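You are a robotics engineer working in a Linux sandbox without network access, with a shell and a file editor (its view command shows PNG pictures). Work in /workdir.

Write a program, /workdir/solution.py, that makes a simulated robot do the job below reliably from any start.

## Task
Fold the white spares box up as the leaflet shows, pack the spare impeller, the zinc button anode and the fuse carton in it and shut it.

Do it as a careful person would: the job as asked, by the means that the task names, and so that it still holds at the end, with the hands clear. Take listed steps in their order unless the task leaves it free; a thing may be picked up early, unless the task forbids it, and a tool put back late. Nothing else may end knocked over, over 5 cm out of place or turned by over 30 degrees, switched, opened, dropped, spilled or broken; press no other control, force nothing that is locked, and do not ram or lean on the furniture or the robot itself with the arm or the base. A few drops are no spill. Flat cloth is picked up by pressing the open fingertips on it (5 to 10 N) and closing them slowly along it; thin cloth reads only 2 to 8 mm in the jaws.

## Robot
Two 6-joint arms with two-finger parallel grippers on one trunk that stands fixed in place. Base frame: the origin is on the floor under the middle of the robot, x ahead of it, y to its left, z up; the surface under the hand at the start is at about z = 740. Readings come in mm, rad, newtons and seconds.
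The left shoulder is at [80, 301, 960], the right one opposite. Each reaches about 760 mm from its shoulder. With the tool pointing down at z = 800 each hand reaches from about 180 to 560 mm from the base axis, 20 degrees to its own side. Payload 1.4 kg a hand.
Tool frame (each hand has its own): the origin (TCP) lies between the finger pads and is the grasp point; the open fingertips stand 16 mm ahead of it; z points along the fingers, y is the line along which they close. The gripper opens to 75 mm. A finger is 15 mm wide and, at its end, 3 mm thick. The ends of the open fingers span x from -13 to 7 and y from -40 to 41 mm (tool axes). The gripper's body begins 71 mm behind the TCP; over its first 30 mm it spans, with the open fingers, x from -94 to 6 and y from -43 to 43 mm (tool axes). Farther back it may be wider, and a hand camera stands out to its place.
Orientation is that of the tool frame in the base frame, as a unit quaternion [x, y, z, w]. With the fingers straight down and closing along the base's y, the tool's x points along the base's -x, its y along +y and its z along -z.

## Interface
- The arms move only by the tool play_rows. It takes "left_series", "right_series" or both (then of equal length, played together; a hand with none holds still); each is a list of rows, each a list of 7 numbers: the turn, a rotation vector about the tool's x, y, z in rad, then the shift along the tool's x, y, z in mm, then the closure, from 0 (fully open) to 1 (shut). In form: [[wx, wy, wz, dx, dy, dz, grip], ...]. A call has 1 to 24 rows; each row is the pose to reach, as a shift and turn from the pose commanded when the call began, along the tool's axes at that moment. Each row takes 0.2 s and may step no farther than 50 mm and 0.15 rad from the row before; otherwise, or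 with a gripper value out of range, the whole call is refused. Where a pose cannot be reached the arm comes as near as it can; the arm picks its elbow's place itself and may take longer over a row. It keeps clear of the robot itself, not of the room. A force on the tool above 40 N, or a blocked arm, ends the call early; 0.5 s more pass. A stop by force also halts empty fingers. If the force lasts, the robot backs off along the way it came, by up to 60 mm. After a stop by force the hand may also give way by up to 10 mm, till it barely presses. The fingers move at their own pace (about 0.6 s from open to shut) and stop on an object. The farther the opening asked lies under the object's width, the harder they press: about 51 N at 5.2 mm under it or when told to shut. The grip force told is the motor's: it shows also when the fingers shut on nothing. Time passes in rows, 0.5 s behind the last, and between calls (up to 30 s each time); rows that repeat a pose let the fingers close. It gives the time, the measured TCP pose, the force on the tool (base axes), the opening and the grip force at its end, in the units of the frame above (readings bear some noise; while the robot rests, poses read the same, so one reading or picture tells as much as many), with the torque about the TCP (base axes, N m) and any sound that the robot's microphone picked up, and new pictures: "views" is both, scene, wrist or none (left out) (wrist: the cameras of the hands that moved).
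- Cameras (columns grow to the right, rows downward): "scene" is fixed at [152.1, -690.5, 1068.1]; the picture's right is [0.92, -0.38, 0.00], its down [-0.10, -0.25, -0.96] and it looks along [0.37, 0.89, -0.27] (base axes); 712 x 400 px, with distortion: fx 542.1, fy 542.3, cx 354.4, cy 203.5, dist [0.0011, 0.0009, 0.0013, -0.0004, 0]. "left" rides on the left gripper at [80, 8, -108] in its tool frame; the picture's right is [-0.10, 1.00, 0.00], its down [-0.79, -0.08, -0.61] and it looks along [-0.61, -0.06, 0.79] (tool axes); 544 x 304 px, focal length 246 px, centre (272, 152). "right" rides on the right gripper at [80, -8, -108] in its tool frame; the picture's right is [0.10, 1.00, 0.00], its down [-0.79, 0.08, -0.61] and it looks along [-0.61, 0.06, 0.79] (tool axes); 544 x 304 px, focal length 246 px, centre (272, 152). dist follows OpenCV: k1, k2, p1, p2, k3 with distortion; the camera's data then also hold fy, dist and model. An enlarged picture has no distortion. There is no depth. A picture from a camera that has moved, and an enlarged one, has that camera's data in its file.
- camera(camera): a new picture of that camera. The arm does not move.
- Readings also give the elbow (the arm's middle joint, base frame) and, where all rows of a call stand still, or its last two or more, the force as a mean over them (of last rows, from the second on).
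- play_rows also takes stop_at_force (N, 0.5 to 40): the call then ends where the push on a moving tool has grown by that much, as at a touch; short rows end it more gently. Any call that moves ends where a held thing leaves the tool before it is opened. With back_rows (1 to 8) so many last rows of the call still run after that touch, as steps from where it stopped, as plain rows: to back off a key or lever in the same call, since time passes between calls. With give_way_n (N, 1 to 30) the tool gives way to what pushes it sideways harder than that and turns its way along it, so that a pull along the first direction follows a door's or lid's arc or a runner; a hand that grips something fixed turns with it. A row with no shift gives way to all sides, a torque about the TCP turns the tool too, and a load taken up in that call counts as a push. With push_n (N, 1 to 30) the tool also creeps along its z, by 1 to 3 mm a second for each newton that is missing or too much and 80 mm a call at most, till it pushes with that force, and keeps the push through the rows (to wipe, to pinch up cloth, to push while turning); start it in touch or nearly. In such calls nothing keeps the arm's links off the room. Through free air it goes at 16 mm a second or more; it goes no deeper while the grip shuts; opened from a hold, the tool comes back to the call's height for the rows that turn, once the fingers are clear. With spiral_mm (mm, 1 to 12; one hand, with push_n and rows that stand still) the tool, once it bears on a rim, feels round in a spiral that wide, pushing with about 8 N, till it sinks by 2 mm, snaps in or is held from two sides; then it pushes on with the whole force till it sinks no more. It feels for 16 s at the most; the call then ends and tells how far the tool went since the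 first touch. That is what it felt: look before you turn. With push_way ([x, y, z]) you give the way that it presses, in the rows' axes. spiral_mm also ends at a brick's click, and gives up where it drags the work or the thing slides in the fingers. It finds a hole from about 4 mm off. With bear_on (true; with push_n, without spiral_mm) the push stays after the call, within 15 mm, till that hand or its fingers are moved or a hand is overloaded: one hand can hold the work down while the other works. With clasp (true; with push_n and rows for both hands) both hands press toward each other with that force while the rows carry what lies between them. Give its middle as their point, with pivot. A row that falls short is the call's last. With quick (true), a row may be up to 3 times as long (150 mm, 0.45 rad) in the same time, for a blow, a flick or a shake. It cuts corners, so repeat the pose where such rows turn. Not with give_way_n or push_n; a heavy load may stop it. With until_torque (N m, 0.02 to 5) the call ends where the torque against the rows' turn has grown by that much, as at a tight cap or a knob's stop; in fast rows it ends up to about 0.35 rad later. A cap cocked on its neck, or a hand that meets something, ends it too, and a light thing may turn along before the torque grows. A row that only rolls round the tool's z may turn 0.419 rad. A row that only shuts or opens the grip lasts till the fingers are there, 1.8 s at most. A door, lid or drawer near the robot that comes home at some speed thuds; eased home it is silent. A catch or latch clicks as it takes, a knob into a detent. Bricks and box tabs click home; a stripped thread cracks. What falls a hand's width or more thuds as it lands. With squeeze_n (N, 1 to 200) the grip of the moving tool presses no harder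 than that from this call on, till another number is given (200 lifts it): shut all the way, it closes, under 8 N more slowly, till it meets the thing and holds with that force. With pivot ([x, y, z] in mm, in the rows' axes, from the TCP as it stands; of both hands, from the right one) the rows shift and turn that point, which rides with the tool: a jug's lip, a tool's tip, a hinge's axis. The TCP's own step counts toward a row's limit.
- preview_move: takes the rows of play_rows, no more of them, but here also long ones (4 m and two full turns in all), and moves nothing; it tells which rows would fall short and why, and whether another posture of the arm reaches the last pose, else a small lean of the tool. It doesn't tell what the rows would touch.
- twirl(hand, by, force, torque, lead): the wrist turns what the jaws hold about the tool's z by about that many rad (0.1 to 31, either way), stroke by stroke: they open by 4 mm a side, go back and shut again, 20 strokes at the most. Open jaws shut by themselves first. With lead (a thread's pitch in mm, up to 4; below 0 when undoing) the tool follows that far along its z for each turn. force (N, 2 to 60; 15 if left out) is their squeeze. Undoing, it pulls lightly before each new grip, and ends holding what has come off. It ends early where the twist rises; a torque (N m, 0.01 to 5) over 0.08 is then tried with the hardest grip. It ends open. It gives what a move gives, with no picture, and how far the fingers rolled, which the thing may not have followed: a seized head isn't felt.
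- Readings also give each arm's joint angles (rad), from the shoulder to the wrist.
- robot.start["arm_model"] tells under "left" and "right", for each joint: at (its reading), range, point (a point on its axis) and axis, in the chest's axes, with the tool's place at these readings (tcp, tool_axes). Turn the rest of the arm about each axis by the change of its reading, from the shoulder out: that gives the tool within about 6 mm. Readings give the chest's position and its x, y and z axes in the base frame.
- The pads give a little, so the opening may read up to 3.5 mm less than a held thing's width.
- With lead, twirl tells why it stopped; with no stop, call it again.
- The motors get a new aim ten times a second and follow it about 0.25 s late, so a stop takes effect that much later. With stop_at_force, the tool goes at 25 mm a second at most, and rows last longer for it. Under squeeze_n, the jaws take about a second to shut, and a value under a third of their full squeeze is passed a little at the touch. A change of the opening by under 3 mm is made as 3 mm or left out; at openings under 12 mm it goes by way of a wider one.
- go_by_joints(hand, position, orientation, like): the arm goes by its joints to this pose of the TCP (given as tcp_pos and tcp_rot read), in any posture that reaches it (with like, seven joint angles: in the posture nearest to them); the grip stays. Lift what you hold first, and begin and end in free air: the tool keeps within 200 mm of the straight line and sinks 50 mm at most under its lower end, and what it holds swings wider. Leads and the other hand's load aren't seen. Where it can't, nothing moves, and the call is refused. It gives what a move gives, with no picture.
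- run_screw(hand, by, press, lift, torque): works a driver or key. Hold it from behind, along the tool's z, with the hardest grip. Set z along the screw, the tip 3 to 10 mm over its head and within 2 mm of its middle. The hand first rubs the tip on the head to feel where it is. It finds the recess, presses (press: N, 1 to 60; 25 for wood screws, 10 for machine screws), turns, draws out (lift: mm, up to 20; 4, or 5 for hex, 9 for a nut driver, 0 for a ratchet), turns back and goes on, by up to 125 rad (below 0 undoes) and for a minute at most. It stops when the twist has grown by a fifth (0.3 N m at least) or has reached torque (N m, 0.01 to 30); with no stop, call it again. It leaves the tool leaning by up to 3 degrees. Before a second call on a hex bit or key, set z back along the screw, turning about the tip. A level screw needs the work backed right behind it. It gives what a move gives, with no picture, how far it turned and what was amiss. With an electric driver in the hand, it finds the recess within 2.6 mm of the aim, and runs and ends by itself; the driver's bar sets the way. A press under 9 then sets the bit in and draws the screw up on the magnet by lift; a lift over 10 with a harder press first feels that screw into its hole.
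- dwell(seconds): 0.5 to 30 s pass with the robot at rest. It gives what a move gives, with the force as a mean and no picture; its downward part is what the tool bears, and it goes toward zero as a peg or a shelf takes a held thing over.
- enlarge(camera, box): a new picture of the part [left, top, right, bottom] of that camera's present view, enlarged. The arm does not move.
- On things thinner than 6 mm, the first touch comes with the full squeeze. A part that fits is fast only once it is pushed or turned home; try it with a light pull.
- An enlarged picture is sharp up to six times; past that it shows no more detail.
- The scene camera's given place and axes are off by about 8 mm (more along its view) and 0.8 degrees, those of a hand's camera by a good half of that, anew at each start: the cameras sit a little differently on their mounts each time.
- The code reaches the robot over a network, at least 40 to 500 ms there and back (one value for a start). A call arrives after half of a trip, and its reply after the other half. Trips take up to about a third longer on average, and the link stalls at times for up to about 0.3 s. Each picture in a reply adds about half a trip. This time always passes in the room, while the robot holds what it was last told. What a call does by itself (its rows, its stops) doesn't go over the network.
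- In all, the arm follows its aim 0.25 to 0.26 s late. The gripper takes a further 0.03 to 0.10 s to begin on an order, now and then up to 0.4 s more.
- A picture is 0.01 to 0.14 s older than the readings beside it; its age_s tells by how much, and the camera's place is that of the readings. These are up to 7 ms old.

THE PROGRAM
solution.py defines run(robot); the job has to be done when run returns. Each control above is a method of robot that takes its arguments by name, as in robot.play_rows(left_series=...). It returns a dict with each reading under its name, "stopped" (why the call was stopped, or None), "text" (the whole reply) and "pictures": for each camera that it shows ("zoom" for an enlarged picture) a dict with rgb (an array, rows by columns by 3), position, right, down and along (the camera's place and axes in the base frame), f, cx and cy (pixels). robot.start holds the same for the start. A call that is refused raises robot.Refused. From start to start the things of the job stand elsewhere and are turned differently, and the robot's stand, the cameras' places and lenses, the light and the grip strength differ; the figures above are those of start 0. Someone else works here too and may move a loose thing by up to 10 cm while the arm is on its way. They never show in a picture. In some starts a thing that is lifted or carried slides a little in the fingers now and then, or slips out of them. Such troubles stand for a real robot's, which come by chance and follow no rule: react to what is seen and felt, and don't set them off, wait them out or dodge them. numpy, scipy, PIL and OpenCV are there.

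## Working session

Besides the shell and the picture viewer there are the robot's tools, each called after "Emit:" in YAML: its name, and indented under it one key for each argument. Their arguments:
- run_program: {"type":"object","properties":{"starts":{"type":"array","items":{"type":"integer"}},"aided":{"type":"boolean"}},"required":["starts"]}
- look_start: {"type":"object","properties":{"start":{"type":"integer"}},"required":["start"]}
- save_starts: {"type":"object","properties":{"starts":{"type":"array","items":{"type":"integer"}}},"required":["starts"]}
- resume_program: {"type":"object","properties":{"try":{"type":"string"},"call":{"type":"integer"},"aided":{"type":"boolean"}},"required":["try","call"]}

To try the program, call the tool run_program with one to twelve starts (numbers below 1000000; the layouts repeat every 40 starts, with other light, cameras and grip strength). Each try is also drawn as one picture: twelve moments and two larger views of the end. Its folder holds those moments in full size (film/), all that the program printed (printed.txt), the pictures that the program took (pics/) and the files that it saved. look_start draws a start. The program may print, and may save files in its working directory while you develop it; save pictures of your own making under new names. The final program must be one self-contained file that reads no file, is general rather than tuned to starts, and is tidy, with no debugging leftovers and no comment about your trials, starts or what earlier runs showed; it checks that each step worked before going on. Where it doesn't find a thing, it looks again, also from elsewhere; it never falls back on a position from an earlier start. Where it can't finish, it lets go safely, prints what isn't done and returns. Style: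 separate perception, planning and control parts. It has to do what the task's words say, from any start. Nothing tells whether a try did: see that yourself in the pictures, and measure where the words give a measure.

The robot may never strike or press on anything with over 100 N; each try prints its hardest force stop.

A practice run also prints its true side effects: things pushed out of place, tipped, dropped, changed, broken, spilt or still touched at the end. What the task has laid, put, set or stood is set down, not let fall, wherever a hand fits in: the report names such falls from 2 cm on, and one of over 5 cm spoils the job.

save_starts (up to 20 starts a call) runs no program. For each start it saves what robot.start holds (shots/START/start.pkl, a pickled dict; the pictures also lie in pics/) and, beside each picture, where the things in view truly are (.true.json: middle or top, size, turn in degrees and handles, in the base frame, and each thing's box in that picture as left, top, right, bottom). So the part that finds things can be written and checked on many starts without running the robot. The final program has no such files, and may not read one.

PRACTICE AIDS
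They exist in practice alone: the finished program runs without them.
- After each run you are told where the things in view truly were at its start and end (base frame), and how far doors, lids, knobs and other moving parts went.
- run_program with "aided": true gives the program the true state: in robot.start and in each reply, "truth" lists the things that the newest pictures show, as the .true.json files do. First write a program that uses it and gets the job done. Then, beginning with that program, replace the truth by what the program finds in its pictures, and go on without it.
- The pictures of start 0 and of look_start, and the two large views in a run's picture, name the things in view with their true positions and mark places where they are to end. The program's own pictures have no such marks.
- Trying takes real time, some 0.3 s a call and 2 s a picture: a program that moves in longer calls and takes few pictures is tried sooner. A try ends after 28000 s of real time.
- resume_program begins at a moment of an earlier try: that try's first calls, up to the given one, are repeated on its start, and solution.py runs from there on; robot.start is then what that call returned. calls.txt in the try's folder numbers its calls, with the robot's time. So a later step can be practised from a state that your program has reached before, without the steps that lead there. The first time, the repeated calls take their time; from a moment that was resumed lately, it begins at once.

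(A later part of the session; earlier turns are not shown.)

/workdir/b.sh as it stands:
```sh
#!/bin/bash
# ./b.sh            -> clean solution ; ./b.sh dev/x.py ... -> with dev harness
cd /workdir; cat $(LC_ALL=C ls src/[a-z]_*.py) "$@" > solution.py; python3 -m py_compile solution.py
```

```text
truly, at the start (base frame, mm): white spares box middle [313.0, 9.0, 741.0], turned -2.0 degrees; spare impeller middle [251.0, 411.0, 751.0], turned 81.0 degrees; white spares box inside top [313.0, 11.0, 743.0], turned -2.0 degrees; zinc button anode middle [447.0, 291.0, 750.0], turned 150.0 degrees; fuse carton middle [347.0, -368.0, 750.0], turned 78.0 degrees; white spares box lid middle [321.0, 210.0, 741.0], turned to 0.0 degrees (shut 90.0, open 0.0); white spares box front wall middle [309.0, -94.0, 741.0], turned to -0.0 degrees (shut 90.0, open 0.0); white spares box lid flap middle [324.0, 304.0, 741.0], turned to 0.0 degrees (shut 90.0, open 0.0); white spares box wall top middle [308.0, -124.0, 741.0], turned to -0.0 degrees (shut 90.0, open 0.0); white spares box left side middle [190.0, 14.0, 741.0], turned to 0.0 degrees (shut 90.0, open 0.0); white spares box right lid wing middle [433.0, 209.0, 741.0], turned to 0.0 degrees (shut 90.0, open 0.0); white spares box back wall middle [317.0, 112.0, 741.0], turned to -0.0 degrees (shut 90.0, open 0.0); white spares box inner wall middle [307.0, -153.0, 741.0], turned to -0.0 degrees (shut 90.0, open 0.0); white spares box left lid wing middle [209.0, 218.0, 741.0], turned to 0.0 degrees (shut 90.0, open 0.0); white spares box right back ear middle [440.0, 107.0, 741.0], turned to 0.0 degrees (shut 90.0, open 0.0); white spares box right front ear middle [432.0, -98.0, 741.0], turned to -0.0 degrees (shut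 90.0, open 0.0)
truly, at the end (base frame, mm): white spares box middle [396.0, -122.0, 741.0], turned -4.0 degrees; white spares box wall top middle [391.0, -195.0, 795.0], turned to 86.9 degrees (shut 90.0, open 0.0); white spares box front wall middle [391.0, -198.0, 768.0], turned to 89.5 degrees (shut 90.0, open 0.0); white spares box lid flap middle [391.0, -187.0, 776.0], turned to 88.4 degrees (shut 90.0, open 0.0); white spares box inner wall middle [391.0, -191.0, 769.0], turned to 92.4 degrees (shut 90.0, open 0.0)
truly, parts that move: white spares box lid turns from 90 (shut) to 0 (open) degrees: 0 at the start, -2 to 91.1 on the way, 91.1 at the end; white spares box front wall turns from 90 (shut) to 0 (open) degrees: -0 at the start, -0.1 to 90.5 on the way, 89.5 at the end; white spares box lid flap turns from 90 (shut) to 0 (open) degrees: 0 at the start, -13.4 to 122.6 on the way, 88.4 at the end; white spares box wall top turns from 90 (shut) to 0 (open) degrees: -0 at the start, -0 to 98.2 on the way, 86.9 at the end; white spares box left side turns from 90 (shut) to 0 (open) degrees: 0 at the start, 0 to 146.9 on the way, 89.3 at the end; white spares box right lid wing turns from 90 (shut) to 0 (open) degrees: 0 at the start, 0 to 149.4 on the way, 89 at the end; white spares box back wall turns from 90 (shut) to 0 (open) degrees: -0 at the start, -0.9 to 90.5 on the way, 87.5 at the end; white spares box inner wall turns from 90 (shut) to 0 (open) degrees: -0 at the start, -0 to 110.3 on the way, 92.4 at the end
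A try failed, as INJECTED impeller at [263.3   7.6] uvz [-150.8 -113.6  120. ]
A try failed, as INJECTED anode at [ 347.9 -111.1] uvz [-52.9  -3.9 100.5]
ALL DONE 630

start 537: the program ran to its end; ended at 1754 s after 540 calls; force stops 0; side effects: none; picture: runs/113_start537/film.png
truly, at the start (base frame, mm): white spares box middle [470.0, -36.0, 741.0], turned 10.0 degrees; spare impeller middle [540.0, 396.0, 751.0], turned 43.0 degrees; white spares box inside top [469.0, -34.0, 743.0], turned 10.0 degrees; zinc button anode middle [323.0, 343.0, 750.0], turned 35.0 degrees; fuse carton middle [426.0, -374.0, 750.0], turned 99.0 degrees; white spares box left lid wing middle [323.0, 146.0, 741.0], turned to 0.0 degrees (shut 90.0, open 0.0); white spares box left back ear middle [331.0, 44.0, 741.0], turned to 0.0 degrees (shut 90.0, open 0.0); white spares box lid middle [435.0, 162.0, 741.0], turned to 0.0 degrees (shut 90.0, open 0.0); white spares box back wall middle [452.0, 66.0, 741.0], turned to -0.0 degrees (shut 90.0, open 0.0); white spares box lid flap middle [418.0, 254.0, 741.0], turned to 0.0 degrees (shut 90.0, open 0.0); white spares box left side middle [348.0, -57.0, 741.0], turned to 0.0 degrees (shut 90.0, open 0.0); white spares box right lid wing middle [545.0, 185.0, 741.0], turned to 0.0 degrees (shut 90.0, open 0.0); white spares box right back ear middle [573.0, 86.0, 741.0], turned to 0.0 degrees (shut 90.0, open 0.0); white spares box left front ear middle [366.0, -158.0, 741.0], turned to -0.0 degrees (shut 90.0, open 0.0); white spares box right side middle [591.0, -15.0, 741.0], turned to 0.0 degrees (shut 90.0, open 0.0); white spares box front wall middle [488.0, -138.0, 741.0], turned to -0.0 degrees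 (shut 90.0, open 0.0)
truly, at the end (base frame, mm): white spares box middle [454.0, -367.0, 781.0], turned -7.0 degrees; spare impeller middle [361.0, -137.0, 751.0], turned -29.0 degrees; white spares box inside top [454.0, -365.0, 781.0], turned -7.0 degrees; zinc button anode middle [324.0, 503.0, 750.0], turned 63.0 degrees; white spares box left lid wing middle [387.0, -164.0, 762.0], turned to 89.6 degrees (shut 90.0, open 0.0); white spares box left back ear middle [397.0, -281.0, 765.0], turned to 86.7 degrees (shut 90.0, open 0.0); white spares box lid middle [478.0, -178.0, 742.0], turned to -0.1 degrees (shut 90.0, open 0.0); white spares box lid flap middle [488.0, -100.0, 762.0], turned to 70.2 degrees (shut 90.0, open 0.0); white spares box back wall middle [465.0, -276.0, 742.0], turned to 30.9 degrees (shut 90.0, open 0.0); white spares box left side middle [359.0, -341.0, 804.0], turned to 89.2 degrees (shut 90.0, open 0.0); white spares box right lid wing middle [570.0, -187.0, 762.0], turned to 88.9 degrees (shut 90.0, open 0.0); white spares box right back ear middle [531.0, -298.0, 765.0], turned to 86.4 degrees (shut 90.0, open 0.0); white spares box wall top middle [449.0, -403.0, 864.0], turned to 89.0 degrees (shut 90.0, open 0.0); white spares box right side middle [551.0, -366.0, 804.0], turned to 89.2 degrees (shut 90.0, open 0.0); white spares box front wall middle [447.0, -419.0, 843.0], turned to 89.5 degrees (shut 90.0, open 0.0); box leaflet middle [752.0, -80.0, 873.0], turned -86.0 degrees
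truly, parts that move: white spares box left lid wing turns from 90 (shut) to 0 (open) degrees: 0 at the start, 0 to 150.2 on the way, 89.6 at the end; white spares box left back ear turns from 90 (shut) to 0 (open) degrees: 0 at the start, -29.3 to 146.5 on the way, 86.7 at the end; white spares box lid turns from 90 (shut) to 0 (open) degrees: 0 at the start, -2.8 to 12.3 on the way, -0.1 at the end; white spares box back wall turns from 90 (shut) to 0 (open) degrees: -0 at the start, -0.7 to 39.8 on the way, 30.9 at the end; white spares box lid flap turns from 90 (shut) to 0 (open) degrees: 0 at the start, -13.4 to 123.6 on the way, 70.2 at the end; white spares box left side turns from 90 (shut) to 0 (open) degrees: 0 at the start, 0 to 147.2 on the way, 89.2 at the end; white spares box right lid wing turns from 90 (shut) to 0 (open) degrees: 0 at the start, 0 to 149.1 on the way, 88.9 at the end; white spares box right back ear turns from 90 (shut) to 0 (open) degrees: 0 at the start, -24.2 to 146.4 on the way, 86.4 at the end
A try failed, as INJECTED impeller at [252.   80.4] uvz [-170.4 -182.    86.1]
A try failed, as the box is not to be made out
A try failed, as the box is not to be made out
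A try failed, as the box is not to be made out
A try failed, as the box is not to be made out
A try failed, as the box is not to be made out
FAILED pack the impeller 540 Trouble('all tries have failed')

start 548: the program ran to its end; ended at 1985 s after 691 calls; force stops 0; side effects: none; picture: runs/113_start548/film.png
truly, at the start (base frame, mm): white spares box middle [290.0, 12.0, 741.0], turned -158.0 degrees; spare impeller middle [341.0, 291.0, 751.0], turned -137.0 degrees; white spares box inside top [291.0, 10.0, 743.0], turned -158.0 degrees; zinc button anode middle [251.0, 301.0, 750.0], turned 129.0 degrees; fuse carton middle [307.0, -373.0, 750.0], turned 71.0 degrees; white spares box back wall middle [329.0, -84.0, 741.0], turned to -0.0 degrees (shut 90.0, open 0.0); white spares box right back ear middle [215.0, -130.0, 741.0], turned to 0.0 degrees (shut 90.0, open 0.0); white spares box right side middle [176.0, -35.0, 741.0], turned to 0.0 degrees (shut 90.0, open 0.0); white spares box left front ear middle [365.0, 153.0, 741.0], turned to -0.0 degrees (shut 90.0, open 0.0); white spares box inner wall middle [229.0, 162.0, 741.0], turned to -0.0 degrees (shut 90.0, open 0.0); white spares box wall top middle [240.0, 135.0, 741.0], turned to -0.0 degrees (shut 90.0, open 0.0); white spares box lid middle [367.0, -174.0, 741.0], turned to 0.0 degrees (shut 90.0, open 0.0); white spares box right lid wing middle [264.0, -220.0, 741.0], turned to 0.0 degrees (shut 90.0, open 0.0); white spares box front wall middle [251.0, 107.0, 741.0], turned to -0.0 degrees (shut 90.0, open 0.0); white spares box left back ear middle [443.0, -36.0, 741.0], turned to 0.0 degrees (shut 90.0, open 0.0); white spares box left side middle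 [404.0, 59.0, 741.0], turned to 0.0 degrees (shut 90.0, open 0.0)
truly, at the end (base frame, mm): white spares box wall top middle [385.0, 234.0, 795.0], turned to 88.1 degrees (shut 90.0, open 0.0); white spares box front wall middle [385.0, 237.0, 768.0], turned to 89.5 degrees (shut 90.0, open 0.0); white spares box inner wall middle [386.0, 230.0, 769.0], turned to 91.1 degrees (shut 90.0, open 0.0); white spares box lid flap middle [386.0, 226.0, 771.0], turned to 86.8 degrees (shut 90.0, open 0.0); white spares box right side middle [293.0, 155.0, 768.0], turned to 89.5 degrees (shut 90.0, open 0.0); white spares box right lid wing middle [298.0, 151.0, 773.0], turned to 89.5 degrees (shut 90.0, open 0.0)
truly, parts that move: white spares box back wall turns from 90 (shut) to 0 (open) degrees: -0 at the start, -1.3 to 90.5 on the way, 87.6 at the end; white spares box right back ear turns from 90 (shut) to 0 (open) degrees: 0 at the start, -14.2 to 145.6 on the way, 89.5 at the end; white spares box right side turns from 90 (shut) to 0 (open) degrees: 0 at the start, 0 to 147.2 on the way, 89.5 at the end; white spares box left front ear turns from 90 (shut) to 0 (open) degrees: -0 at the start, -27.9 to 146 on the way, 89.6 at the end; white spares box inner wall turns from 90 (shut) to 0 (open) degrees: -0 at the start, -0 to 108.9 on the way, 91.1 at the end; white spares box wall top turns from 90 (shut) to 0 (open) degrees: -0 at the start, -0 to 98.2 on the way, 88.1 at the end; white spares box lid turns from 90 (shut) to 0 (open) degrees: 0 at the start, -0.4 to 93 on the way, 93 at the end; white spares box right lid wing turns from 90 (shut) to 0 (open) degrees: 0 at the start, 0 to 150.4 on the way, 89.5 at the end
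A try failed, as stopped in row 13 (right hand): the held thing left the tool; the commanded pose is now the measured one
A try failed, as INJECTED carton at [234.9 -83.9] uvz [-172.3 -213.3  120. ]
A try failed, as stopped in row 10 (right hand): the held thing left the tool; the commanded pose is now the measured one
A try failed, as stopped in row 7 (right hand): the held thing left the tool; the commanded pose is now the measured one
ALL DONE 690

start 547: the program ran to its end; ended at 1840 s after 581 calls; force stops 0; side effects: none; picture: runs/113_start547/film.png
truly, at the start (base frame, mm): white spares box middle [395.0, 159.0, 741.0], turned 172.0 degrees; spare impeller middle [533.0, 408.0, 751.0], turned 21.0 degrees; white spares box inside top [394.0, 158.0, 743.0], turned 172.0 degrees; zinc button anode middle [434.0, 401.0, 750.0], turned -89.0 degrees; fuse carton middle [305.0, -253.0, 750.0], turned 48.0 degrees; white spares box right lid wing middle [254.0, -27.0, 741.0], turned to 0.0 degrees (shut 90.0, open 0.0); white spares box right back ear middle [258.0, 76.0, 741.0], turned to 0.0 degrees (shut 90.0, open 0.0); white spares box lid middle [365.0, -40.0, 741.0], turned to 0.0 degrees (shut 90.0, open 0.0); white spares box back wall middle [380.0, 57.0, 741.0], turned to -0.0 degrees (shut 90.0, open 0.0); white spares box right side middle [273.0, 177.0, 741.0], turned to 0.0 degrees (shut 90.0, open 0.0); white spares box right front ear middle [288.0, 279.0, 741.0], turned to -0.0 degrees (shut 90.0, open 0.0); white spares box lid flap middle [352.0, -132.0, 741.0], turned to 0.0 degrees (shut 90.0, open 0.0); white spares box inner wall middle [418.0, 320.0, 741.0], turned to -0.0 degrees (shut 90.0, open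 0.0); white spares box wall top middle [414.0, 291.0, 741.0], turned to -0.0 degrees (shut 90.0, open 0.0); white spares box front wall middle [410.0, 262.0, 741.0], turned to -0.0 degrees (shut 90.0, open 0.0); white spares box left lid wing middle [476.0, -59.0, 741.0], turned to 0.0 degrees (shut 90.0, open 0.0)
truly, at the end (base frame, mm): white spares box middle [415.0, 97.0, 741.0], turned -174.0 degrees
truly, parts that move: white spares box right lid wing turns from 90 (shut) to 0 (open) degrees: 0 at the start, 0 to 150.8 on the way, 89.6 at the end; white spares box right back ear turns from 90 (shut) to 0 (open) degrees: 0 at the start, -29.9 to 145.6 on the way, 89.4 at the end; white spares box lid turns from 90 (shut) to 0 (open) degrees: 0 at the start, -2 to 91 on the way, 91 at the end; white spares box back wall turns from 90 (shut) to 0 (open) degrees: -0 at the start, -1 to 90.5 on the way, 87.5 at the end; white spares box right side turns from 90 (shut) to 0 (open) degrees: 0 at the start, 0 to 147.3 on the way, 89.3 at the end; white spares box right front ear turns from 90 (shut) to 0 (open) degrees: -0 at the start, -31 to 145.4 on the way, 89.6 at the end; white spares box lid flap turns from 90 (shut) to 0 (open) degrees: 0 at the start, -17.1 to 123.3 on the way, 88.5 at the end; white spares box inner wall turns from 90 (shut) to 0 (open) degrees: -0 at the start, -0.1 to 110.2 on the way, 90.3 at the end
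A try failed, as INJECTED impeller at [393.3 168.4] uvz [-9.4 69.6 96.5]
A try failed, as INJECTED carton at [270.8 -48.2] uvz [-160.8 -128.9  111. ]
ALL DONE 580

start 555: the program ran to its end; ended at 1689 s after 594 calls; force stops 0; side effects: none; picture: runs/113_start555/film.png
truly, at the start (base frame, mm): white spares box middle [354.0, 55.0, 741.0], turned -178.0 degrees; spare impeller middle [314.0, 360.0, 751.0], turned 137.0 degrees; white spares box inside top [354.0, 53.0, 743.0], turned -178.0 degrees; zinc button anode middle [408.0, 293.0, 750.0], turned 128.0 degrees; fuse carton middle [422.0, -425.0, 750.0], turned 141.0 degrees; white spares box inner wall middle [348.0, 217.0, 741.0], turned to -0.0 degrees (shut 90.0, open 0.0); white spares box wall top middle [349.0, 188.0, 741.0], turned to -0.0 degrees (shut 90.0, open 0.0); white spares box front wall middle [350.0, 158.0, 741.0], turned to -0.0 degrees (shut 90.0, open 0.0); white spares box right back ear middle [234.0, -52.0, 741.0], turned to 0.0 degrees (shut 90.0, open 0.0); white spares box right lid wing middle [248.0, -153.0, 741.0], turned to 0.0 degrees (shut 90.0, open 0.0); white spares box left front ear middle [473.0, 162.0, 741.0], turned to -0.0 degrees (shut 90.0, open 0.0); white spares box back wall middle [357.0, -48.0, 741.0], turned to -0.0 degrees (shut 90.0, open 0.0); white spares box lid middle [361.0, -146.0, 741.0], turned to 0.0 degrees (shut 90.0, open 0.0); white spares box right front ear middle [227.0, 153.0, 741.0], turned to -0.0 degrees (shut 90.0, open 0.0); white spares box right side middle [231.0, 51.0, 741.0], turned to -0.0 degrees (shut 90.0, open 0.0); white spares box lid flap middle [364.0, -240.0, 741.0], turned to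 0.0 degrees (shut 90.0, open 0.0)
truly, at the end (base frame, mm): white spares box wall top middle [412.0, 181.0, 795.0], turned to 88.3 degrees (shut 90.0, open 0.0)
truly, parts that move: white spares box inner wall turns from 90 (shut) to 0 (open) degrees: -0 at the start, -0 to 109.9 on the way, 90.9 at the end; white spares box wall top turns from 90 (shut) to 0 (open) degrees: -0 at the start, -0 to 97.6 on the way, 88.3 at the end; white spares box front wall turns from 90 (shut) to 0 (open) degrees: -0 at the start, -0.1 to 90.4 on the way, 89.5 at the end; white spares box right back ear turns from 90 (shut) to 0 (open) degrees: 0 at the start, -27.9 to 146.2 on the way, 89.4 at the end; white spares box right lid wing turns from 90 (shut) to 0 (open) degrees: 0 at the start, 0 to 150.9 on the way, 89.7 at the end; white spares box left front ear turns from 90 (shut) to 0 (open) degrees: -0 at the start, -22.4 to 145.6 on the way, 89.6 at the end; white spares box back wall turns from 90 (shut) to 0 (open) degrees: -0 at the start, -1.3 to 90.5 on the way, 87.5 at the end; white spares box lid turns from 90 (shut) to 0 (open) degrees: 0 at the start, -0.6 to 91.4 on the way, 91.4 at the end
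A try failed, as INJECTED carton at [336.5 -88.8] uvz [ -95.6 -185.3  186.7]
ALL DONE 593

start 522: the program ran to its end; ended at 3019 s after 976 calls; force stops 0; side effects: spares fuses was dropped, not set down; picture: runs/113_start522/film.png
truly, at the start (base frame, mm): white spares box middle [411.0, 135.0, 741.0], turned -180.0 degrees; spare impeller middle [514.0, 459.0, 751.0], turned -167.0 degrees; white spares box inside top [411.0, 133.0, 743.0], turned -180.0 degrees; zinc button anode middle [379.0, 529.0, 750.0], turned 3.0 degrees; fuse carton middle [383.0, -322.0, 750.0], turned 122.0 degrees; white spares box right back ear middle [289.0, 32.0, 741.0], turned to 0.0 degrees (shut 90.0, open 0.0); white spares box inner wall middle [410.0, 297.0, 741.0], turned to -0.0 degrees (shut 90.0, open 0.0); white spares box wall top middle [411.0, 268.0, 741.0], turned to -0.0 degrees (shut 90.0, open 0.0); white spares box right lid wing middle [300.0, -70.0, 741.0], turned to 0.0 degrees (shut 90.0, open 0.0); white spares box right side middle [288.0, 134.0, 741.0], turned to 0.0 degrees (shut 90.0, open 0.0); white spares box front wall middle [411.0, 238.0, 741.0], turned to -0.0 degrees (shut 90.0, open 0.0); white spares box right front ear middle [288.0, 237.0, 741.0], turned to -0.0 degrees (shut 90.0, open 0.0); white spares box back wall middle [412.0, 32.0, 741.0], turned to -0.0 degrees (shut 90.0, open 0.0); white spares box lid middle [413.0, -66.0, 741.0], turned to 0.0 degrees (shut 90.0, open 0.0); white spares box left front ear middle [534.0, 238.0, 741.0], turned to -0.0 degrees (shut 90.0, open 0.0); white spares box lid flap middle [413.0, -160.0, 741.0], turned to 0.0 degrees (shut 90.0, open 0.0)
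truly, at the end (base frame, mm): white spares box middle [459.0, 157.0, 741.0], turned 179.0 degrees; spare impeller middle [418.0, 186.0, 754.0], turned 83.0 degrees; white spares box inside top [459.0, 156.0, 743.0], turned 179.0 degrees; zinc button anode middle [494.0, 176.0, 753.0], turned 55.0 degrees; fuse carton middle [303.0, 9.0, 762.0], turned -80.0 degrees; white spares box right lid wing middle [365.0, -25.0, 806.0], turned to 88.7 degrees (shut 90.0, open 0.0); white spares box right back ear middle [391.0, 83.0, 769.0], turned to 86.2 degrees (shut 90.0, open 0.0); white spares box right side middle [362.0, 159.0, 768.0], turned to 89.0 degrees (shut 90.0, open 0.0); white spares box lid middle [457.0, -33.0, 787.0], turned to 20.2 degrees (shut 90.0, open 0.0); white spares box back wall middle [458.0, 55.0, 746.0], turned to 10.0 degrees (shut 90.0, open 0.0); white spares box lid flap middle [456.0, -90.0, 845.0], turned to 71.0 degrees (shut 90.0, open 0.0); white spares box wall top middle [460.0, 231.0, 795.0], turned to 82.8 degrees (shut 90.0, open 0.0); white spares box left back ear middle [526.0, 81.0, 769.0], turned to 86.0 degrees (shut 90.0, open 0.0); white spares box inner wall middle [460.0, 227.0, 769.0], turned to 96.3 degrees (shut 90.0, open 0.0); white spares box front wall middle [460.0, 234.0, 768.0], turned to 89.5 degrees (shut 90.0, open 0.0); white spares box left lid wing middle [549.0, -27.0, 806.0], turned to 89.8 degrees (shut 90.0, open 0.0)
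truly, parts that move: white spares box right back ear turns from 90 (shut) to 0 (open) degrees: 0 at the start, -26.2 to 145.7 on the way, 86.2 at the end; white spares box inner wall turns from 90 (shut) to 0 (open) degrees: -0 at the start, -0 to 109.8 on the way, 96.3 at the end; white spares box wall top turns from 90 (shut) to 0 (open) degrees: -0 at the start, -0 to 98.1 on the way, 82.8 at the end; white spares box right lid wing turns from 90 (shut) to 0 (open) degrees: 0 at the start, 0 to 149.1 on the way, 88.7 at the end; white spares box right side turns from 90 (shut) to 0 (open) degrees: 0 at the start, 0 to 145.6 on the way, 89 at the end; white spares box front wall turns from 90 (shut) to 0 (open) degrees: -0 at the start, -0.1 to 90.5 on the way, 89.5 at the end; white spares box right front ear turns from 90 (shut) to 0 (open) degrees: -0 at the start, -27.1 to 144.8 on the way, 89.6 at the end; white spares box back wall turns from 90 (shut) to 0 (open) degrees: -0 at the start, -0.7 to 24.2 on the way, 10 at the end
A try failed, as INJECTED anode at [353.7 242.3] uvz [-36.6 143.   87.2]
A try failed, as INJECTED carton at [302.6 -19.6] uvz [-113.1 -115.6  155.9]
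A try failed, as the carton does not show clearly
A try failed, as the carton does not show clearly
A try failed, as the carton does not show clearly
A try failed, as the carton does not show clearly
A try failed, as the carton does not show clearly
FAILED pack the carton 976 Trouble('all tries have failed')

start 541: the program ran to its end; ended at 1891 s after 666 calls; force stops 0; side effects: spares anode was dropped, not set down; zinc button anode was let fall 6 cm into its place; picture: runs/113_start541/film.png
truly, at the start (base frame, mm): white spares box middle [504.0, 66.0, 741.0], turned 32.0 degrees; spare impeller middle [639.0, 418.0, 751.0], turned -24.0 degrees; white spares box inside top [503.0, 68.0, 743.0], turned 32.0 degrees; zinc button anode middle [415.0, 491.0, 750.0], turned -110.0 degrees; fuse carton middle [616.0, -345.0, 750.0], turned 159.0 degrees; white spares box left side middle [400.0, 0.0, 741.0], turned to 0.0 degrees (shut 90.0, open 0.0); white spares box left back ear middle [345.0, 87.0, 741.0], turned to 0.0 degrees (shut 90.0, open 0.0); white spares box left lid wing middle [300.0, 179.0, 741.0], turned to 0.0 degrees (shut 90.0, open 0.0); white spares box left front ear middle [455.0, -86.0, 741.0], turned to -0.0 degrees (shut 90.0, open 0.0); white spares box lid middle [396.0, 236.0, 741.0], turned to -0.0 degrees (shut 90.0, open 0.0); white spares box lid flap middle [347.0, 315.0, 741.0], turned to 0.0 degrees (shut 90.0, open 0.0); white spares box back wall middle [449.0, 154.0, 741.0], turned to -0.0 degrees (shut 90.0, open 0.0); white spares box front wall middle [559.0, -21.0, 741.0], turned to -0.0 degrees (shut 90.0, open 0.0); white spares box right lid wing middle [490.0, 299.0, 741.0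], turned to 0.0 degrees (shut 90.0, open 0.0); white spares box wall top middle [575.0, -46.0, 741.0], turned to -0.0 degrees (shut 90.0, open 0.0); white spares box right back ear middle [553.0, 219.0, 741.0], turned to 0.0 degrees (shut 90.0, open 0.0)
truly, at the end (base frame, mm): 
truly, parts that move: white spares box left side turns from 90 (shut) to 0 (open) degrees: 0 at the start, -1.2 to 146.9 on the way, 89.5 at the end; white spares box left back ear turns from 90 (shut) to 0 (open) degrees: 0 at the start, -28 to 146.1 on the way, 89.5 at the end; white spares box left lid wing turns from 90 (shut) to 0 (open) degrees: 0 at the start, 0 to 150.2 on the way, 89.2 at the end; white spares box left front ear turns from 90 (shut) to 0 (open) degrees: -0 at the start, -29.4 to 144.5 on the way, 89.6 at the end; white spares box lid turns from 90 (shut) to 0 (open) degrees: -0 at the start, -0.2 to 93.1 on the way, 93.1 at the end; white spares box lid flap turns from 90 (shut) to 0 (open) degrees: 0 at the start, -20.9 to 121.5 on the way, 86.7 at the end; white spares box back wall turns from 90 (shut) to 0 (open) degrees: -0 at the start, -0.6 to 90.5 on the way, 87.6 at the end; white spares box front wall turns from 90 (shut) to 0 (open) degrees: -0 at the start, -0.1 to 90.5 on the way, 89.5 at the end
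A try failed, as stopped in row 21 (right hand): the arm was blocked (hand on something outside); the commanded pose is now the measured one
A try failed, as INJECTED impeller at [670.9 137. ] uvz [ 223.1 -225.9   50. ]
A try failed, as INJECTED anode at [501.4 -63.9] uvz [ 55.7 -19.  107.8]
ALL DONE 665

start 520: the program ran to its end; ended at 1920 s after 599 calls; force stops 1, the hardest at 40 N; side effects: none; picture: runs/113_start520/film.png
truly, at the start (base frame, mm): white spares box middle [339.0, 159.0, 741.0], turned -164.0 degrees; spare impeller middle [280.0, 553.0, 751.0], turned 15.0 degrees; white spares box inside top [339.0, 157.0, 743.0], turned -164.0 degrees; zinc button anode middle [557.0, 515.0, 750.0], turned -74.0 degrees; fuse carton middle [620.0, -159.0, 750.0], turned 25.0 degrees; white spares box right back ear middle [249.0, 26.0, 741.0], turned to 0.0 degrees (shut 90.0, open 0.0); white spares box right lid wing middle [287.0, -69.0, 741.0], turned to 0.0 degrees (shut 90.0, open 0.0); white spares box back wall middle [367.0, 60.0, 741.0], turned to -0.0 degrees (shut 90.0, open 0.0); white spares box right side middle [220.0, 125.0, 741.0], turned to 0.0 degrees (shut 90.0, open 0.0); white spares box lid middle [394.0, -35.0, 741.0], turned to 0.0 degrees (shut 90.0, open 0.0); white spares box inner wall middle [294.0, 315.0, 741.0], turned to -0.0 degrees (shut 90.0, open 0.0); white spares box wall top middle [302.0, 287.0, 741.0], turned to -0.0 degrees (shut 90.0, open 0.0); white spares box lid flap middle [420.0, -124.0, 741.0], turned to 0.0 degrees (shut 90.0, open 0.0); white spares box front wall middle [310.0, 258.0, 741.0], turned to -0.0 degrees (shut 90.0, open 0.0); white spares box left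 back ear middle [485.0, 94.0, 741.0], turned to 0.0 degrees (shut 90.0, open 0.0); white spares box right front ear middle [192.0, 223.0, 741.0], turned to -0.0 degrees (shut 90.0, open 0.0)
truly, at the end (base frame, mm): white spares box middle [371.0, 143.0, 741.0], turned -167.0 degrees; white spares box wall top middle [355.0, 215.0, 795.0], turned to 87.7 degrees (shut 90.0, open 0.0); white spares box front wall middle [354.0, 218.0, 768.0], turned to 89.5 degrees (shut 90.0, open 0.0); white spares box inner wall middle [356.0, 211.0, 769.0], turned to 91.5 degrees (shut 90.0, open 0.0); white spares box lid flap middle [357.0, 207.0, 774.0], turned to 87.8 degrees (shut 90.0, open 0.0)
truly, parts that move: white spares box right back ear turns from 90 (shut) to 0 (open) degrees: 0 at the start, -26 to 146.6 on the way, 89.4 at the end; white spares box right lid wing turns from 90 (shut) to 0 (open) degrees: 0 at the start, 0 to 151 on the way, 89.5 at the end; white spares box back wall turns from 90 (shut) to 0 (open) degrees: -0 at the start, -1.1 to 90.5 on the way, 87.6 at the end; white spares box right side turns from 90 (shut) to 0 (open) degrees: 0 at the start, 0 to 145.6 on the way, 89.3 at the end; white spares box lid turns from 90 (shut) to 0 (open) degrees: 0 at the start, -0.3 to 91.8 on the way, 91.8 at the end; white spares box inner wall turns from 90 (shut) to 0 (open) degrees: -0 at the start, -0.1 to 110.6 on the way, 91.5 at the end; white spares box wall top turns from 90 (shut) to 0 (open) degrees: -0 at the start, -0 to 98.3 on the way, 87.7 at the end; white spares box lid flap turns from 90 (shut) to 0 (open) degrees: 0 at the start, -18.4 to 123.7 on the way, 87.8 at the end
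A try failed, as the card does not stay folded
A try failed, as INJECTED anode at [403.1 279.2] uvz [ 59.  125.7  83.8]
A try failed, as INJECTED carton at [305.2  88. ] uvz [-78.1 -39.4 120. ]
ALL DONE 597

start 549: the program ran to its end; ended at 2195 s after 696 calls; force stops 0; side effects: spares anode was dropped, not set down; zinc button anode was let fall 8 cm into its place; picture: runs/113_start549/film.png
truly, at the start (base frame, mm): white spares box middle [294.0, -216.0, 741.0], turned -55.0 degrees; spare impeller middle [310.0, 36.0, 751.0], turned -51.0 degrees; white spares box inside top [295.0, -215.0, 743.0], turned -55.0 degrees; zinc button anode middle [572.0, -13.0, 750.0], turned -95.0 degrees; white spares box left back ear middle [307.0, -56.0, 741.0], turned to 0.0 degrees (shut 90.0, open 0.0); white spares box left side middle [223.0, -115.0, 741.0], turned to 0.0 degrees (shut 90.0, open 0.0); white spares box left lid wing middle [396.0, -6.0, 741.0], turned to 0.0 degrees (shut 90.0, open 0.0); white spares box back wall middle [378.0, -156.0, 741.0], turned to -0.0 degrees (shut 90.0, open 0.0); white spares box front wall middle [210.0, -275.0, 741.0], turned to -0.0 degrees (shut 90.0, open 0.0); white spares box wall top middle [185.0, -293.0, 741.0], turned to -0.0 degrees (shut 90.0, open 0.0); white spares box right front ear middle [281.0, -375.0, 741.0], turned to -0.0 degrees (shut 90.0, open 0.0); white spares box inner wall middle [161.0, -309.0, 741.0], turned to -0.0 degrees (shut 90.0, open 0.0); white spares box left front ear middle [139.0, -174.0, 741.0], turned to -0.0 degrees (shut 90.0, open 0.0); white spares box lid middle [459.0, -100.0, 741.0], turned to 0.0 degrees (shut 90.0, open 0.0);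 white spares box right side middle [365.0, -316.0, 741.0], turned to 0.0 degrees (shut 90.0, open 0.0); white spares box lid flap middle [535.0, -46.0, 741.0], turned to 0.0 degrees (shut 90.0, open 0.0)
truly, at the end (base frame, mm): white spares box middle [385.0, -140.0, 741.0], turned -11.0 degrees; white spares box wall top middle [371.0, -212.0, 795.0], turned to 87.7 degrees (shut 90.0, open 0.0); white spares box front wall middle [370.0, -215.0, 768.0], turned to 89.5 degrees (shut 90.0, open 0.0); white spares box inner wall middle [372.0, -208.0, 769.0], turned to 91.5 degrees (shut 90.0, open 0.0); white spares box lid flap middle [372.0, -205.0, 767.0], turned to 88.0 degrees (shut 90.0, open 0.0)
truly, parts that move: white spares box left back ear turns from 90 (shut) to 0 (open) degrees: 0 at the start, -28.6 to 145.3 on the way, 89.6 at the end; white spares box left side turns from 90 (shut) to 0 (open) degrees: 0 at the start, 0 to 147.1 on the way, 89.4 at the end; white spares box left lid wing turns from 90 (shut) to 0 (open) degrees: 0 at the start, 0 to 149.8 on the way, 89.1 at the end; white spares box back wall turns from 90 (shut) to 0 (open) degrees: -0 at the start, -1.3 to 90.5 on the way, 89.8 at the end; white spares box front wall turns from 90 (shut) to 0 (open) degrees: -0 at the start, -0.1 to 90.5 on the way, 89.5 at the end; white spares box wall top turns from 90 (shut) to 0 (open) degrees: -0 at the start, -0 to 97.8 on the way, 87.7 at the end; white spares box right front ear turns from 90 (shut) to 0 (open) degrees: -0 at the start, -27.6 to 146 on the way, 89.6 at the end; white spares box inner wall turns from 90 (shut) to 0 (open) degrees: -0 at the start, -0 to 112.2 on the way, 91.5 at the end
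A try failed, as INJECTED anode at [ 434.9 -136.1] uvz [ 57.2 -14.1 107.6]
A try failed, as INJECTED carton at [  69.2 -561. ] uvz [-221.   481.3   49.5]
ALL DONE 694
```

```bash
cd /workdir && ./b.sh; for s in 541 549 535; do echo == $s; awk '/STAGE 17/{f=1} /STAGE 18/{f=0} f' runs/113_start$s/log.txt | grep -v "^  spares [0-9]* [lr]$" | cut -c1-170 | head -30; done; grep -h low_route runs/113_*/log.txt | awk '{print $3,$6,$8,$9}' | tr '\n' ';'; grep -h glance runs/113_*/log.txt | awk '{printf "%s %s %s; ",$4,$5,$6}'
```

```text
== 541
STAGE 17 pack the anode call 539 clock 1550 02:01:16
  spares 542 l anode(423,582,0.0) err[2.4 1.5]
  spares 547 l anode(424,582,0.0) err[3.4 1.5]
   felt table 549 [-0.3  1.7  0.6] [ 2.3  2.  -6.1]
  grasp anode 550 ('left', '(417,577,-142.1)', 41, '->', '(485,-102,89.4)', 47.1)
   low_route anode 37 rows len 843 top 160 [8s]
  PRINT A try failed, as INJECTED anode at [501.4 -63.9] uvz [ 55.7 -19.  107.8]
  look 558 l1 (446,-81,-0.6) mis 0.86 d0.7  [2s] err(0.8,-0.4,0.4) lid:10/6
   felt table 579 [-1.1 -1.3 -1.4] [ 1.3  0.7 -5.1]
  grasp anode 580 ('right', '(494,-58,-150.9)', 30, '->', '(485,-108,-90.6)', 47.3)
   low_route anode 13 rows len 81 top 86 [8s]
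  glance 588 mis 1.57 [3.6 0.3]
  look 592 r1 (443,-80,-1.0) mis 0.87 d0.8  [2s] err(-1.8,-0.1,-0.1) 
  saved 17 592
== 549
STAGE 17 pack the anode call 532 clock 1718 02:00:44
  spares 534 l anode(568,280,0.0) err[4.  1.3]
  spares 540 l anode(562,278,0.0) err[-1.  -0.2]
   felt table 542 [-2.5  1.9 -1.8] [ 2.2 -0.4 -5.2]
  grasp anode 543 ('left', '(558,278,177.7)', 41, '->', '(411,-165,77.6)', 47.2)
   low_route anode 24 rows len 545 top 160 [10s]
  PRINT A try failed, as INJECTED anode at [ 434.9 -136.1] uvz [ 57.2 -14.1 107.6]
  look 553 l1 (380,-135,-11.1) mis 0.90 d0.8  [2s] err(0.4,-0.0,0.2) flap:77/73
   felt table 566 [-0.4  0.3 -0.4] [ 0.4  0.6 -5.8]
  grasp anode 567 ('right', '(400,-124,-152.5)', 10, '->', '(414,-166,-101.1)', 46.8)
   low_route anode 11 rows len 61 top 86 [9s]
  glance 575 mis 1.37 [1.9 0.3]
  look 579 r1 (380,-132,-11.3) mis 1.25 d0.8  [3s] err(0.6,2.4,-0.0) 
  saved 17 579
== 535
STAGE 17 pack the anode call 499 clock 1573 02:01:59
  spares 501 l anode(502,361,0.0) err[0.2 0.5]
  spares 506 l anode(497,359,0.0) err[-4.8 -1.5]
   felt table 508 [-1.7  1.3 -1.7] [ 2.2  0.1 -5.2]
  grasp anode 509 ('left', '(493,358,-172.1)', 41, '->', '(438,-145,83.4)', 46.5)
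   low_route anode 40 rows len 789 top 121 [10s]
  PRINT A try failed, as INJECTED anode at [ 347.9 -111.1] uvz [-52.9  -3.9 100.5]
  look 519 l1 (396,-119,-4.2) mis 0.82 d0.8  [2s] err(0.4,0.2,0.3) 
  grasp anode 524 None
  grasp anode 526 None
  script slide_spare 526-532 w0.0
  look 534 r1 (394,-117,-4.4) mis 0.62 d0.8  [2s] err(-2.0,1.8,0.3) 
   felt table 543 [-1.2 -2.8 -0.7] [-0.2  0.4 -4.6]
  grasp anode 544 ('right', '(392,-108,-150.8)', 0, '->', '(432,-143,-94.4)', 46.8)
   low_route anode 11 rows len 81 top 85 [9s]
  glance 552 mis 0.80 [1.9 0. ]
  look 556 r1 (394,-116,-4.4) mis 0.63 d0.8  [2s] err(-1.5,2.1,0.2) lid:6/1
  saved 17 556
20 432 120 [10s];23 453 120 [11s];14 208 120 [13s];47 772 210 [14s];19 143 86 [12s];11 196 52 [5s];18 406 120 [9s];21 460 90 [9s];28 292 105 [11s];35 780 210 [12s];34 782 160 [8s];26 544 120 [11s];23 519 160 [12s];22 330 54 [9s];32 748 120 [12s];16 361 120 [14s];6 92 53 [5s];38 861 120 [11s];23 141 85 [9s];42 958 133 [10s];8 89 52 [4s];35 743 160 [21s];19 389 52 [10s];36 799 126 [14s];40 789 121 [10s];11 81 85 [9s];14 308 120 [10s];11 244 52 [5s];13 203 54 [5s];44 953 210 [12s];17 215 94 [10s];35 776 120 [6s];17 404 105 [6s];14 345 94 [7s];7 162 53 [6s];43 872 120 [13s];21 356 105 [15s];5 87 53 [5s];32 733 160 [9s];20 420 120 [21s];37 843 160 [8s];13 81 86 [8s];16 375 120 [10s];15 276 54 [6s];26 547 105 [12s];28 283 105 [16s];15 326 120 [9s];37 748 120 [10s];13 246 120 [14s];16 196 53 [6s];6 149 54 [5s];15 256 59 [5s];17 366 120 [12s];17 323 120 [11s];36 776 160 [12s];12 267 56 [11s];21 486 160 [14s];22 481 123 [10s];21 498 54 [6s];13 307 52 [4s];16 346 120 [9s];24 545 160 [10s];11 61 86 [9s];7 143 54 [10s];5 72 56 [8s];27 641 120 [11s];3 72 52 [4s];13 127 52 [4s];13 285 120 [12s];13 282 120 [9s];34 787 210 [12s];28 563 120 [29s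];0.93 [1.7 0.1]; 0.96 [2.9 0.6]; 1.18 [1.1 0.; 0.80 [1.1 0.; 0.84 [1.8 0.6]; 1.20 [1.9 0.3]; 1.16 [0. 0.]; 2.71 [6.4 3.6]; 0.95 [0.9 0.5]; 0.87 [0.8 0.2]; 0.73 [0. 0.]; 0.82 [2.7 0.2]; 0.80 [1.9 0.; 1.07 [2.9 0.2]; 0.94 [2.7 0.2]; 1.37 [10.3 0.4]; 0.69 [0.7 0.; 5.00 [156.9 39.7]; 4.55 [1.1 0.7]; 1.57 [3.6 0.3]; 1.09 [2.1 0.1]; 0.91 [1. 0.]; 1.00 [3.1 0.8]; 1.00 [2.4 0.1]; 0.61 [0. 0.]; 0.61 [0. 0.]; 1.45 [2.4 0.4]; 1.14 [1.8 0.3]; 1.17 [2.7 0.1]; 1.23 [3.8 0.3]; 1.37 [1.9 0.3]; 0.90 [0. 0.]; 1.04 [1. 0.2]; 0.73 [4.5 0.2]; 0.70 [0.5 0.5]; 0.95 [1.9 0.9]; 
```

```bash
cd /workdir; ls; cmp solution.py /tmp/clean_112.py; wc -l solution.py /tmp/clean_112.py; diff -r src /tmp/src_D && echo same_as_D; cat b.sh; diff -r /tmp/src_C /tmp/src_D | head -300
```

```text
__pycache__
b.sh
dev
geo.py
layouts.pkl
mont.py
old
pics
real.pkl
runs
shots
solution.py
src
start0
tab.py
tmp.png
solution.py /tmp/clean_112.py differ: byte 236, line 11
  3049 solution.py
  2999 /tmp/clean_112.py
  6048 total
same_as_D
#!/bin/bash
# ./b.sh            -> clean solution ; ./b.sh dev/x.py ... -> with dev harness
cd /workdir; cat $(LC_ALL=C ls src/[a-z]_*.py) "$@" > solution.py; python3 -m py_compile solution.py
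diff -r /tmp/src_C/a_geometry.py /tmp/src_D/a_geometry.py
10a11,12
> from scipy.sparse import csr_matrix
> from scipy.sparse.csgraph import dijkstra
diff -r /tmp/src_C/e_plan.py /tmp/src_D/e_plan.py
156,158c156,158
<     def route(self, model, start, goal, width, other):
<         """Joint angles to pass through from start to goal, as clear of everything as the two ends allow."""
<         panels = self.panels()
---
>     def passage(self, model, start, goal, width, other, extra=0.0):
>         """A function of two sets of joint angles: by how much the way between them lacks the room that start and goal allow."""
>         panels, known = self.panels(), {}
161d160
<         known = {}
171c170
<                         worst = min(worst, c - min(0.0, *(e[name] + d - 2 for e, d in zip(at_ends, away))))
---
>                         worst = min(worst, c - min(extra, *(e[name] + d - 2 for e, d in zip(at_ends, away))))
174a174,179
>         return leg
> 
>     def route(self, model, start, goal, width, other):
>         """Joint angles to pass through from start to goal, as clear of everything as the two ends allow."""
>         leg, tools = self.passage(model, start, goal, width, other), [model.tool(q) for q in (start, goal)]
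> 
197,206d201
< 
<     def level_way(self, model, start, goal, width, other):
<         """Poses at the height of the start and straight toward the goal, as far as they have room."""
<         panels, end = self.panels(), shifted(goal, (start[2, 3] - goal[2, 3]) * Z)
< 
<         def has_room(T):
<             return model.joints_for(T)[1] > 0.02 and min(self.clearances(model.hand, T, width, panels, other).values()) > 8
< 
<         poses = (blend(start, end, s) for s in np.linspace(0, 1, 2 + int(gap(start, end)[0] / 29))[1:])
<         return list(itertools.takewhile(has_room, poses))
diff -r /tmp/src_C/e_planc.py /tmp/src_D/e_planc.py
247a248,299
> def fall_risk(box, poses, level):
>     """How bad it would be to lose a spare in these poses of the hand, which holds it level in the last. It strays the farther
>     the higher and the more aslant it is, and must not go over the table's edge, up against the leaflet or onto the lid."""
>     points, upright = poses[:, :3, 3], poses[:, 2, :3] @ level[2, :3]
>     height, below = points[:, 2] - TABLE, points * SIDEWAYS + TABLE * Z
>     room = np.minimum(box.table.inset(below), leaflet_distance(box.leaflet, below) - 25)
>     lid = dict(zip(PANELS, box_hulls(np.eye(4), box.angles)))["lid"][:, :2]
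>     off_lid = np.inf if "lid" in box.flat() else box_distance(carry(inverse(box.place), points)[:, :2], lid.min(0), lid.max(0))
>     return (1 + (height / 70) ** 2 + 8 * (1 - upright) + 60 * np.clip(1 - off_lid / 20, 0, 1)
>             + 80 * np.clip(1 - room / (35 + 0.5 * height), 0, 2) ** 2)
> 
> 
> def roadmap(box, model, start, goal, width, other):
>     """Joint angles with room around them, scattered low over the table between two poses."""
>     chance, panels = np.random.default_rng(0), box.panels()
> 
>     def scattered():
>         yield from (shifted(T, up * Z) for T in (start, goal) for up in (20, 40, 70, 110))
>         yield from (blend(start, shifted(goal, (start - goal)[2, 3] * Z), s) for s in np.linspace(0, 1, 16)[1:])
>         for s in chance.uniform(0, 1, 20000):
>             T, height = blend(start, goal, s), chance.choice((50, 50, 85, 85, 85, 120, 120, 120, 160, 160, 210, 260))
>             at = (T[:3, 3] + chance.uniform(-1, 1, 3) * (60 + 170 * np.sin(np.pi * s))) * SIDEWAYS + (TABLE + height) * Z
>             yield pose(spin(chance.normal(0, chance.choice((0.1, 0.3, 0.5)), 3)) @ turn(Z, chance.normal(0, 50)) @ T[:3, :3], at)
> 
>     free = (q for T in scattered() for q, room in [model.joints_for(T)]
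>             if room > 0.04 and min(box.clearances(model.hand, T, width, panels, other).values()) > 8)
>     return list(itertools.islice(free, 1500))
> 
> 
> def low_route(box, model, start, goal, width, other):
>     """Joint angles, close together, that take a spare from one pose to another by the way with the least risk; or none."""
>     nodes = np.array([model.joints_for(T)[0] for T in (start, goal)] + roadmap(box, model, start, goal, width, other))
>     poses, leg = np.array([model.tool(q) for q in nodes]), box.passage(model, *nodes[:2], width, other, 6.0)
>     span = np.maximum(cdist(poses[:, :3, 3], poses[:, :3, 3]), 250 * cdist(nodes, nodes, "chebyshev"))
>     i, k = np.nonzero(span < 200)
>     risk = sum(fall_risk(box, s * poses[i] + (1 - s) * poses[k], goal) for s in (0.17, 0.5, 0.83))
>     costs = csr_matrix(((span[i, k] + 15) * risk, (i, k)))
>     for _ in range(600):
>         onward, way = dijkstra(costs, indices=1, return_predecessors=True)[1], [0]
>         if onward[0] < 0:
>             break
>         while way[-1] != 1:
>             way.append(onward[way[-1]])
>         steps = list(zip(way, way[1:]))
>         blocked = [(a, b) for a, b in steps if leg(nodes[a], nodes[b]) < 0]
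>         if not blocked:
>             return [q for a, b in steps for q in np.linspace(nodes[a], nodes[b], 2 + int(span[a, b] / 25))[1:]]
>         for a, b in blocked:
>             costs[a, b] = costs[b, a] = np.inf
>     return []
> 
> 
diff -r /tmp/src_C/g_job.py /tmp/src_D/g_job.py
472c472
<         """Pick a spare up as planned by plan(place); returns the transfer, or None if there is no way."""
---
>         """Grip a spare as planned by plan(place); returns the transfer, or None if there is no way."""
495,496d494
<         arms.move({hand: [shifted(T, LIFT * Z)]}, 10)
<         self.check_grip()
519c517
<         """Take the carried spare to this pose, keeping it low over the table for as long as there is room."""
---
>         """Lift the gripped spare and take it to this pose, keeping it low and level where there is room."""
521c519,522
<         way = self.level_way(self.models[hand], arms.goal(hand), T, arms.width(hand), arms.hands()[opposite(hand)])
---
>         lifted = shifted(arms.goal(hand), max(0, arms.carried.take[2, 3] + LIFT - arms.goal(hand)[2, 3]) * Z)
>         way = low_route(self, self.models[hand], lifted, T, arms.width(hand), arms.hands()[opposite(hand)])
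>         arms.move({hand: [lifted]}, 10)
>         self.check_grip()
523c524
<             arms.move({hand: way})
---
>             arms.swing(hand, way, SHUT, 0)
```

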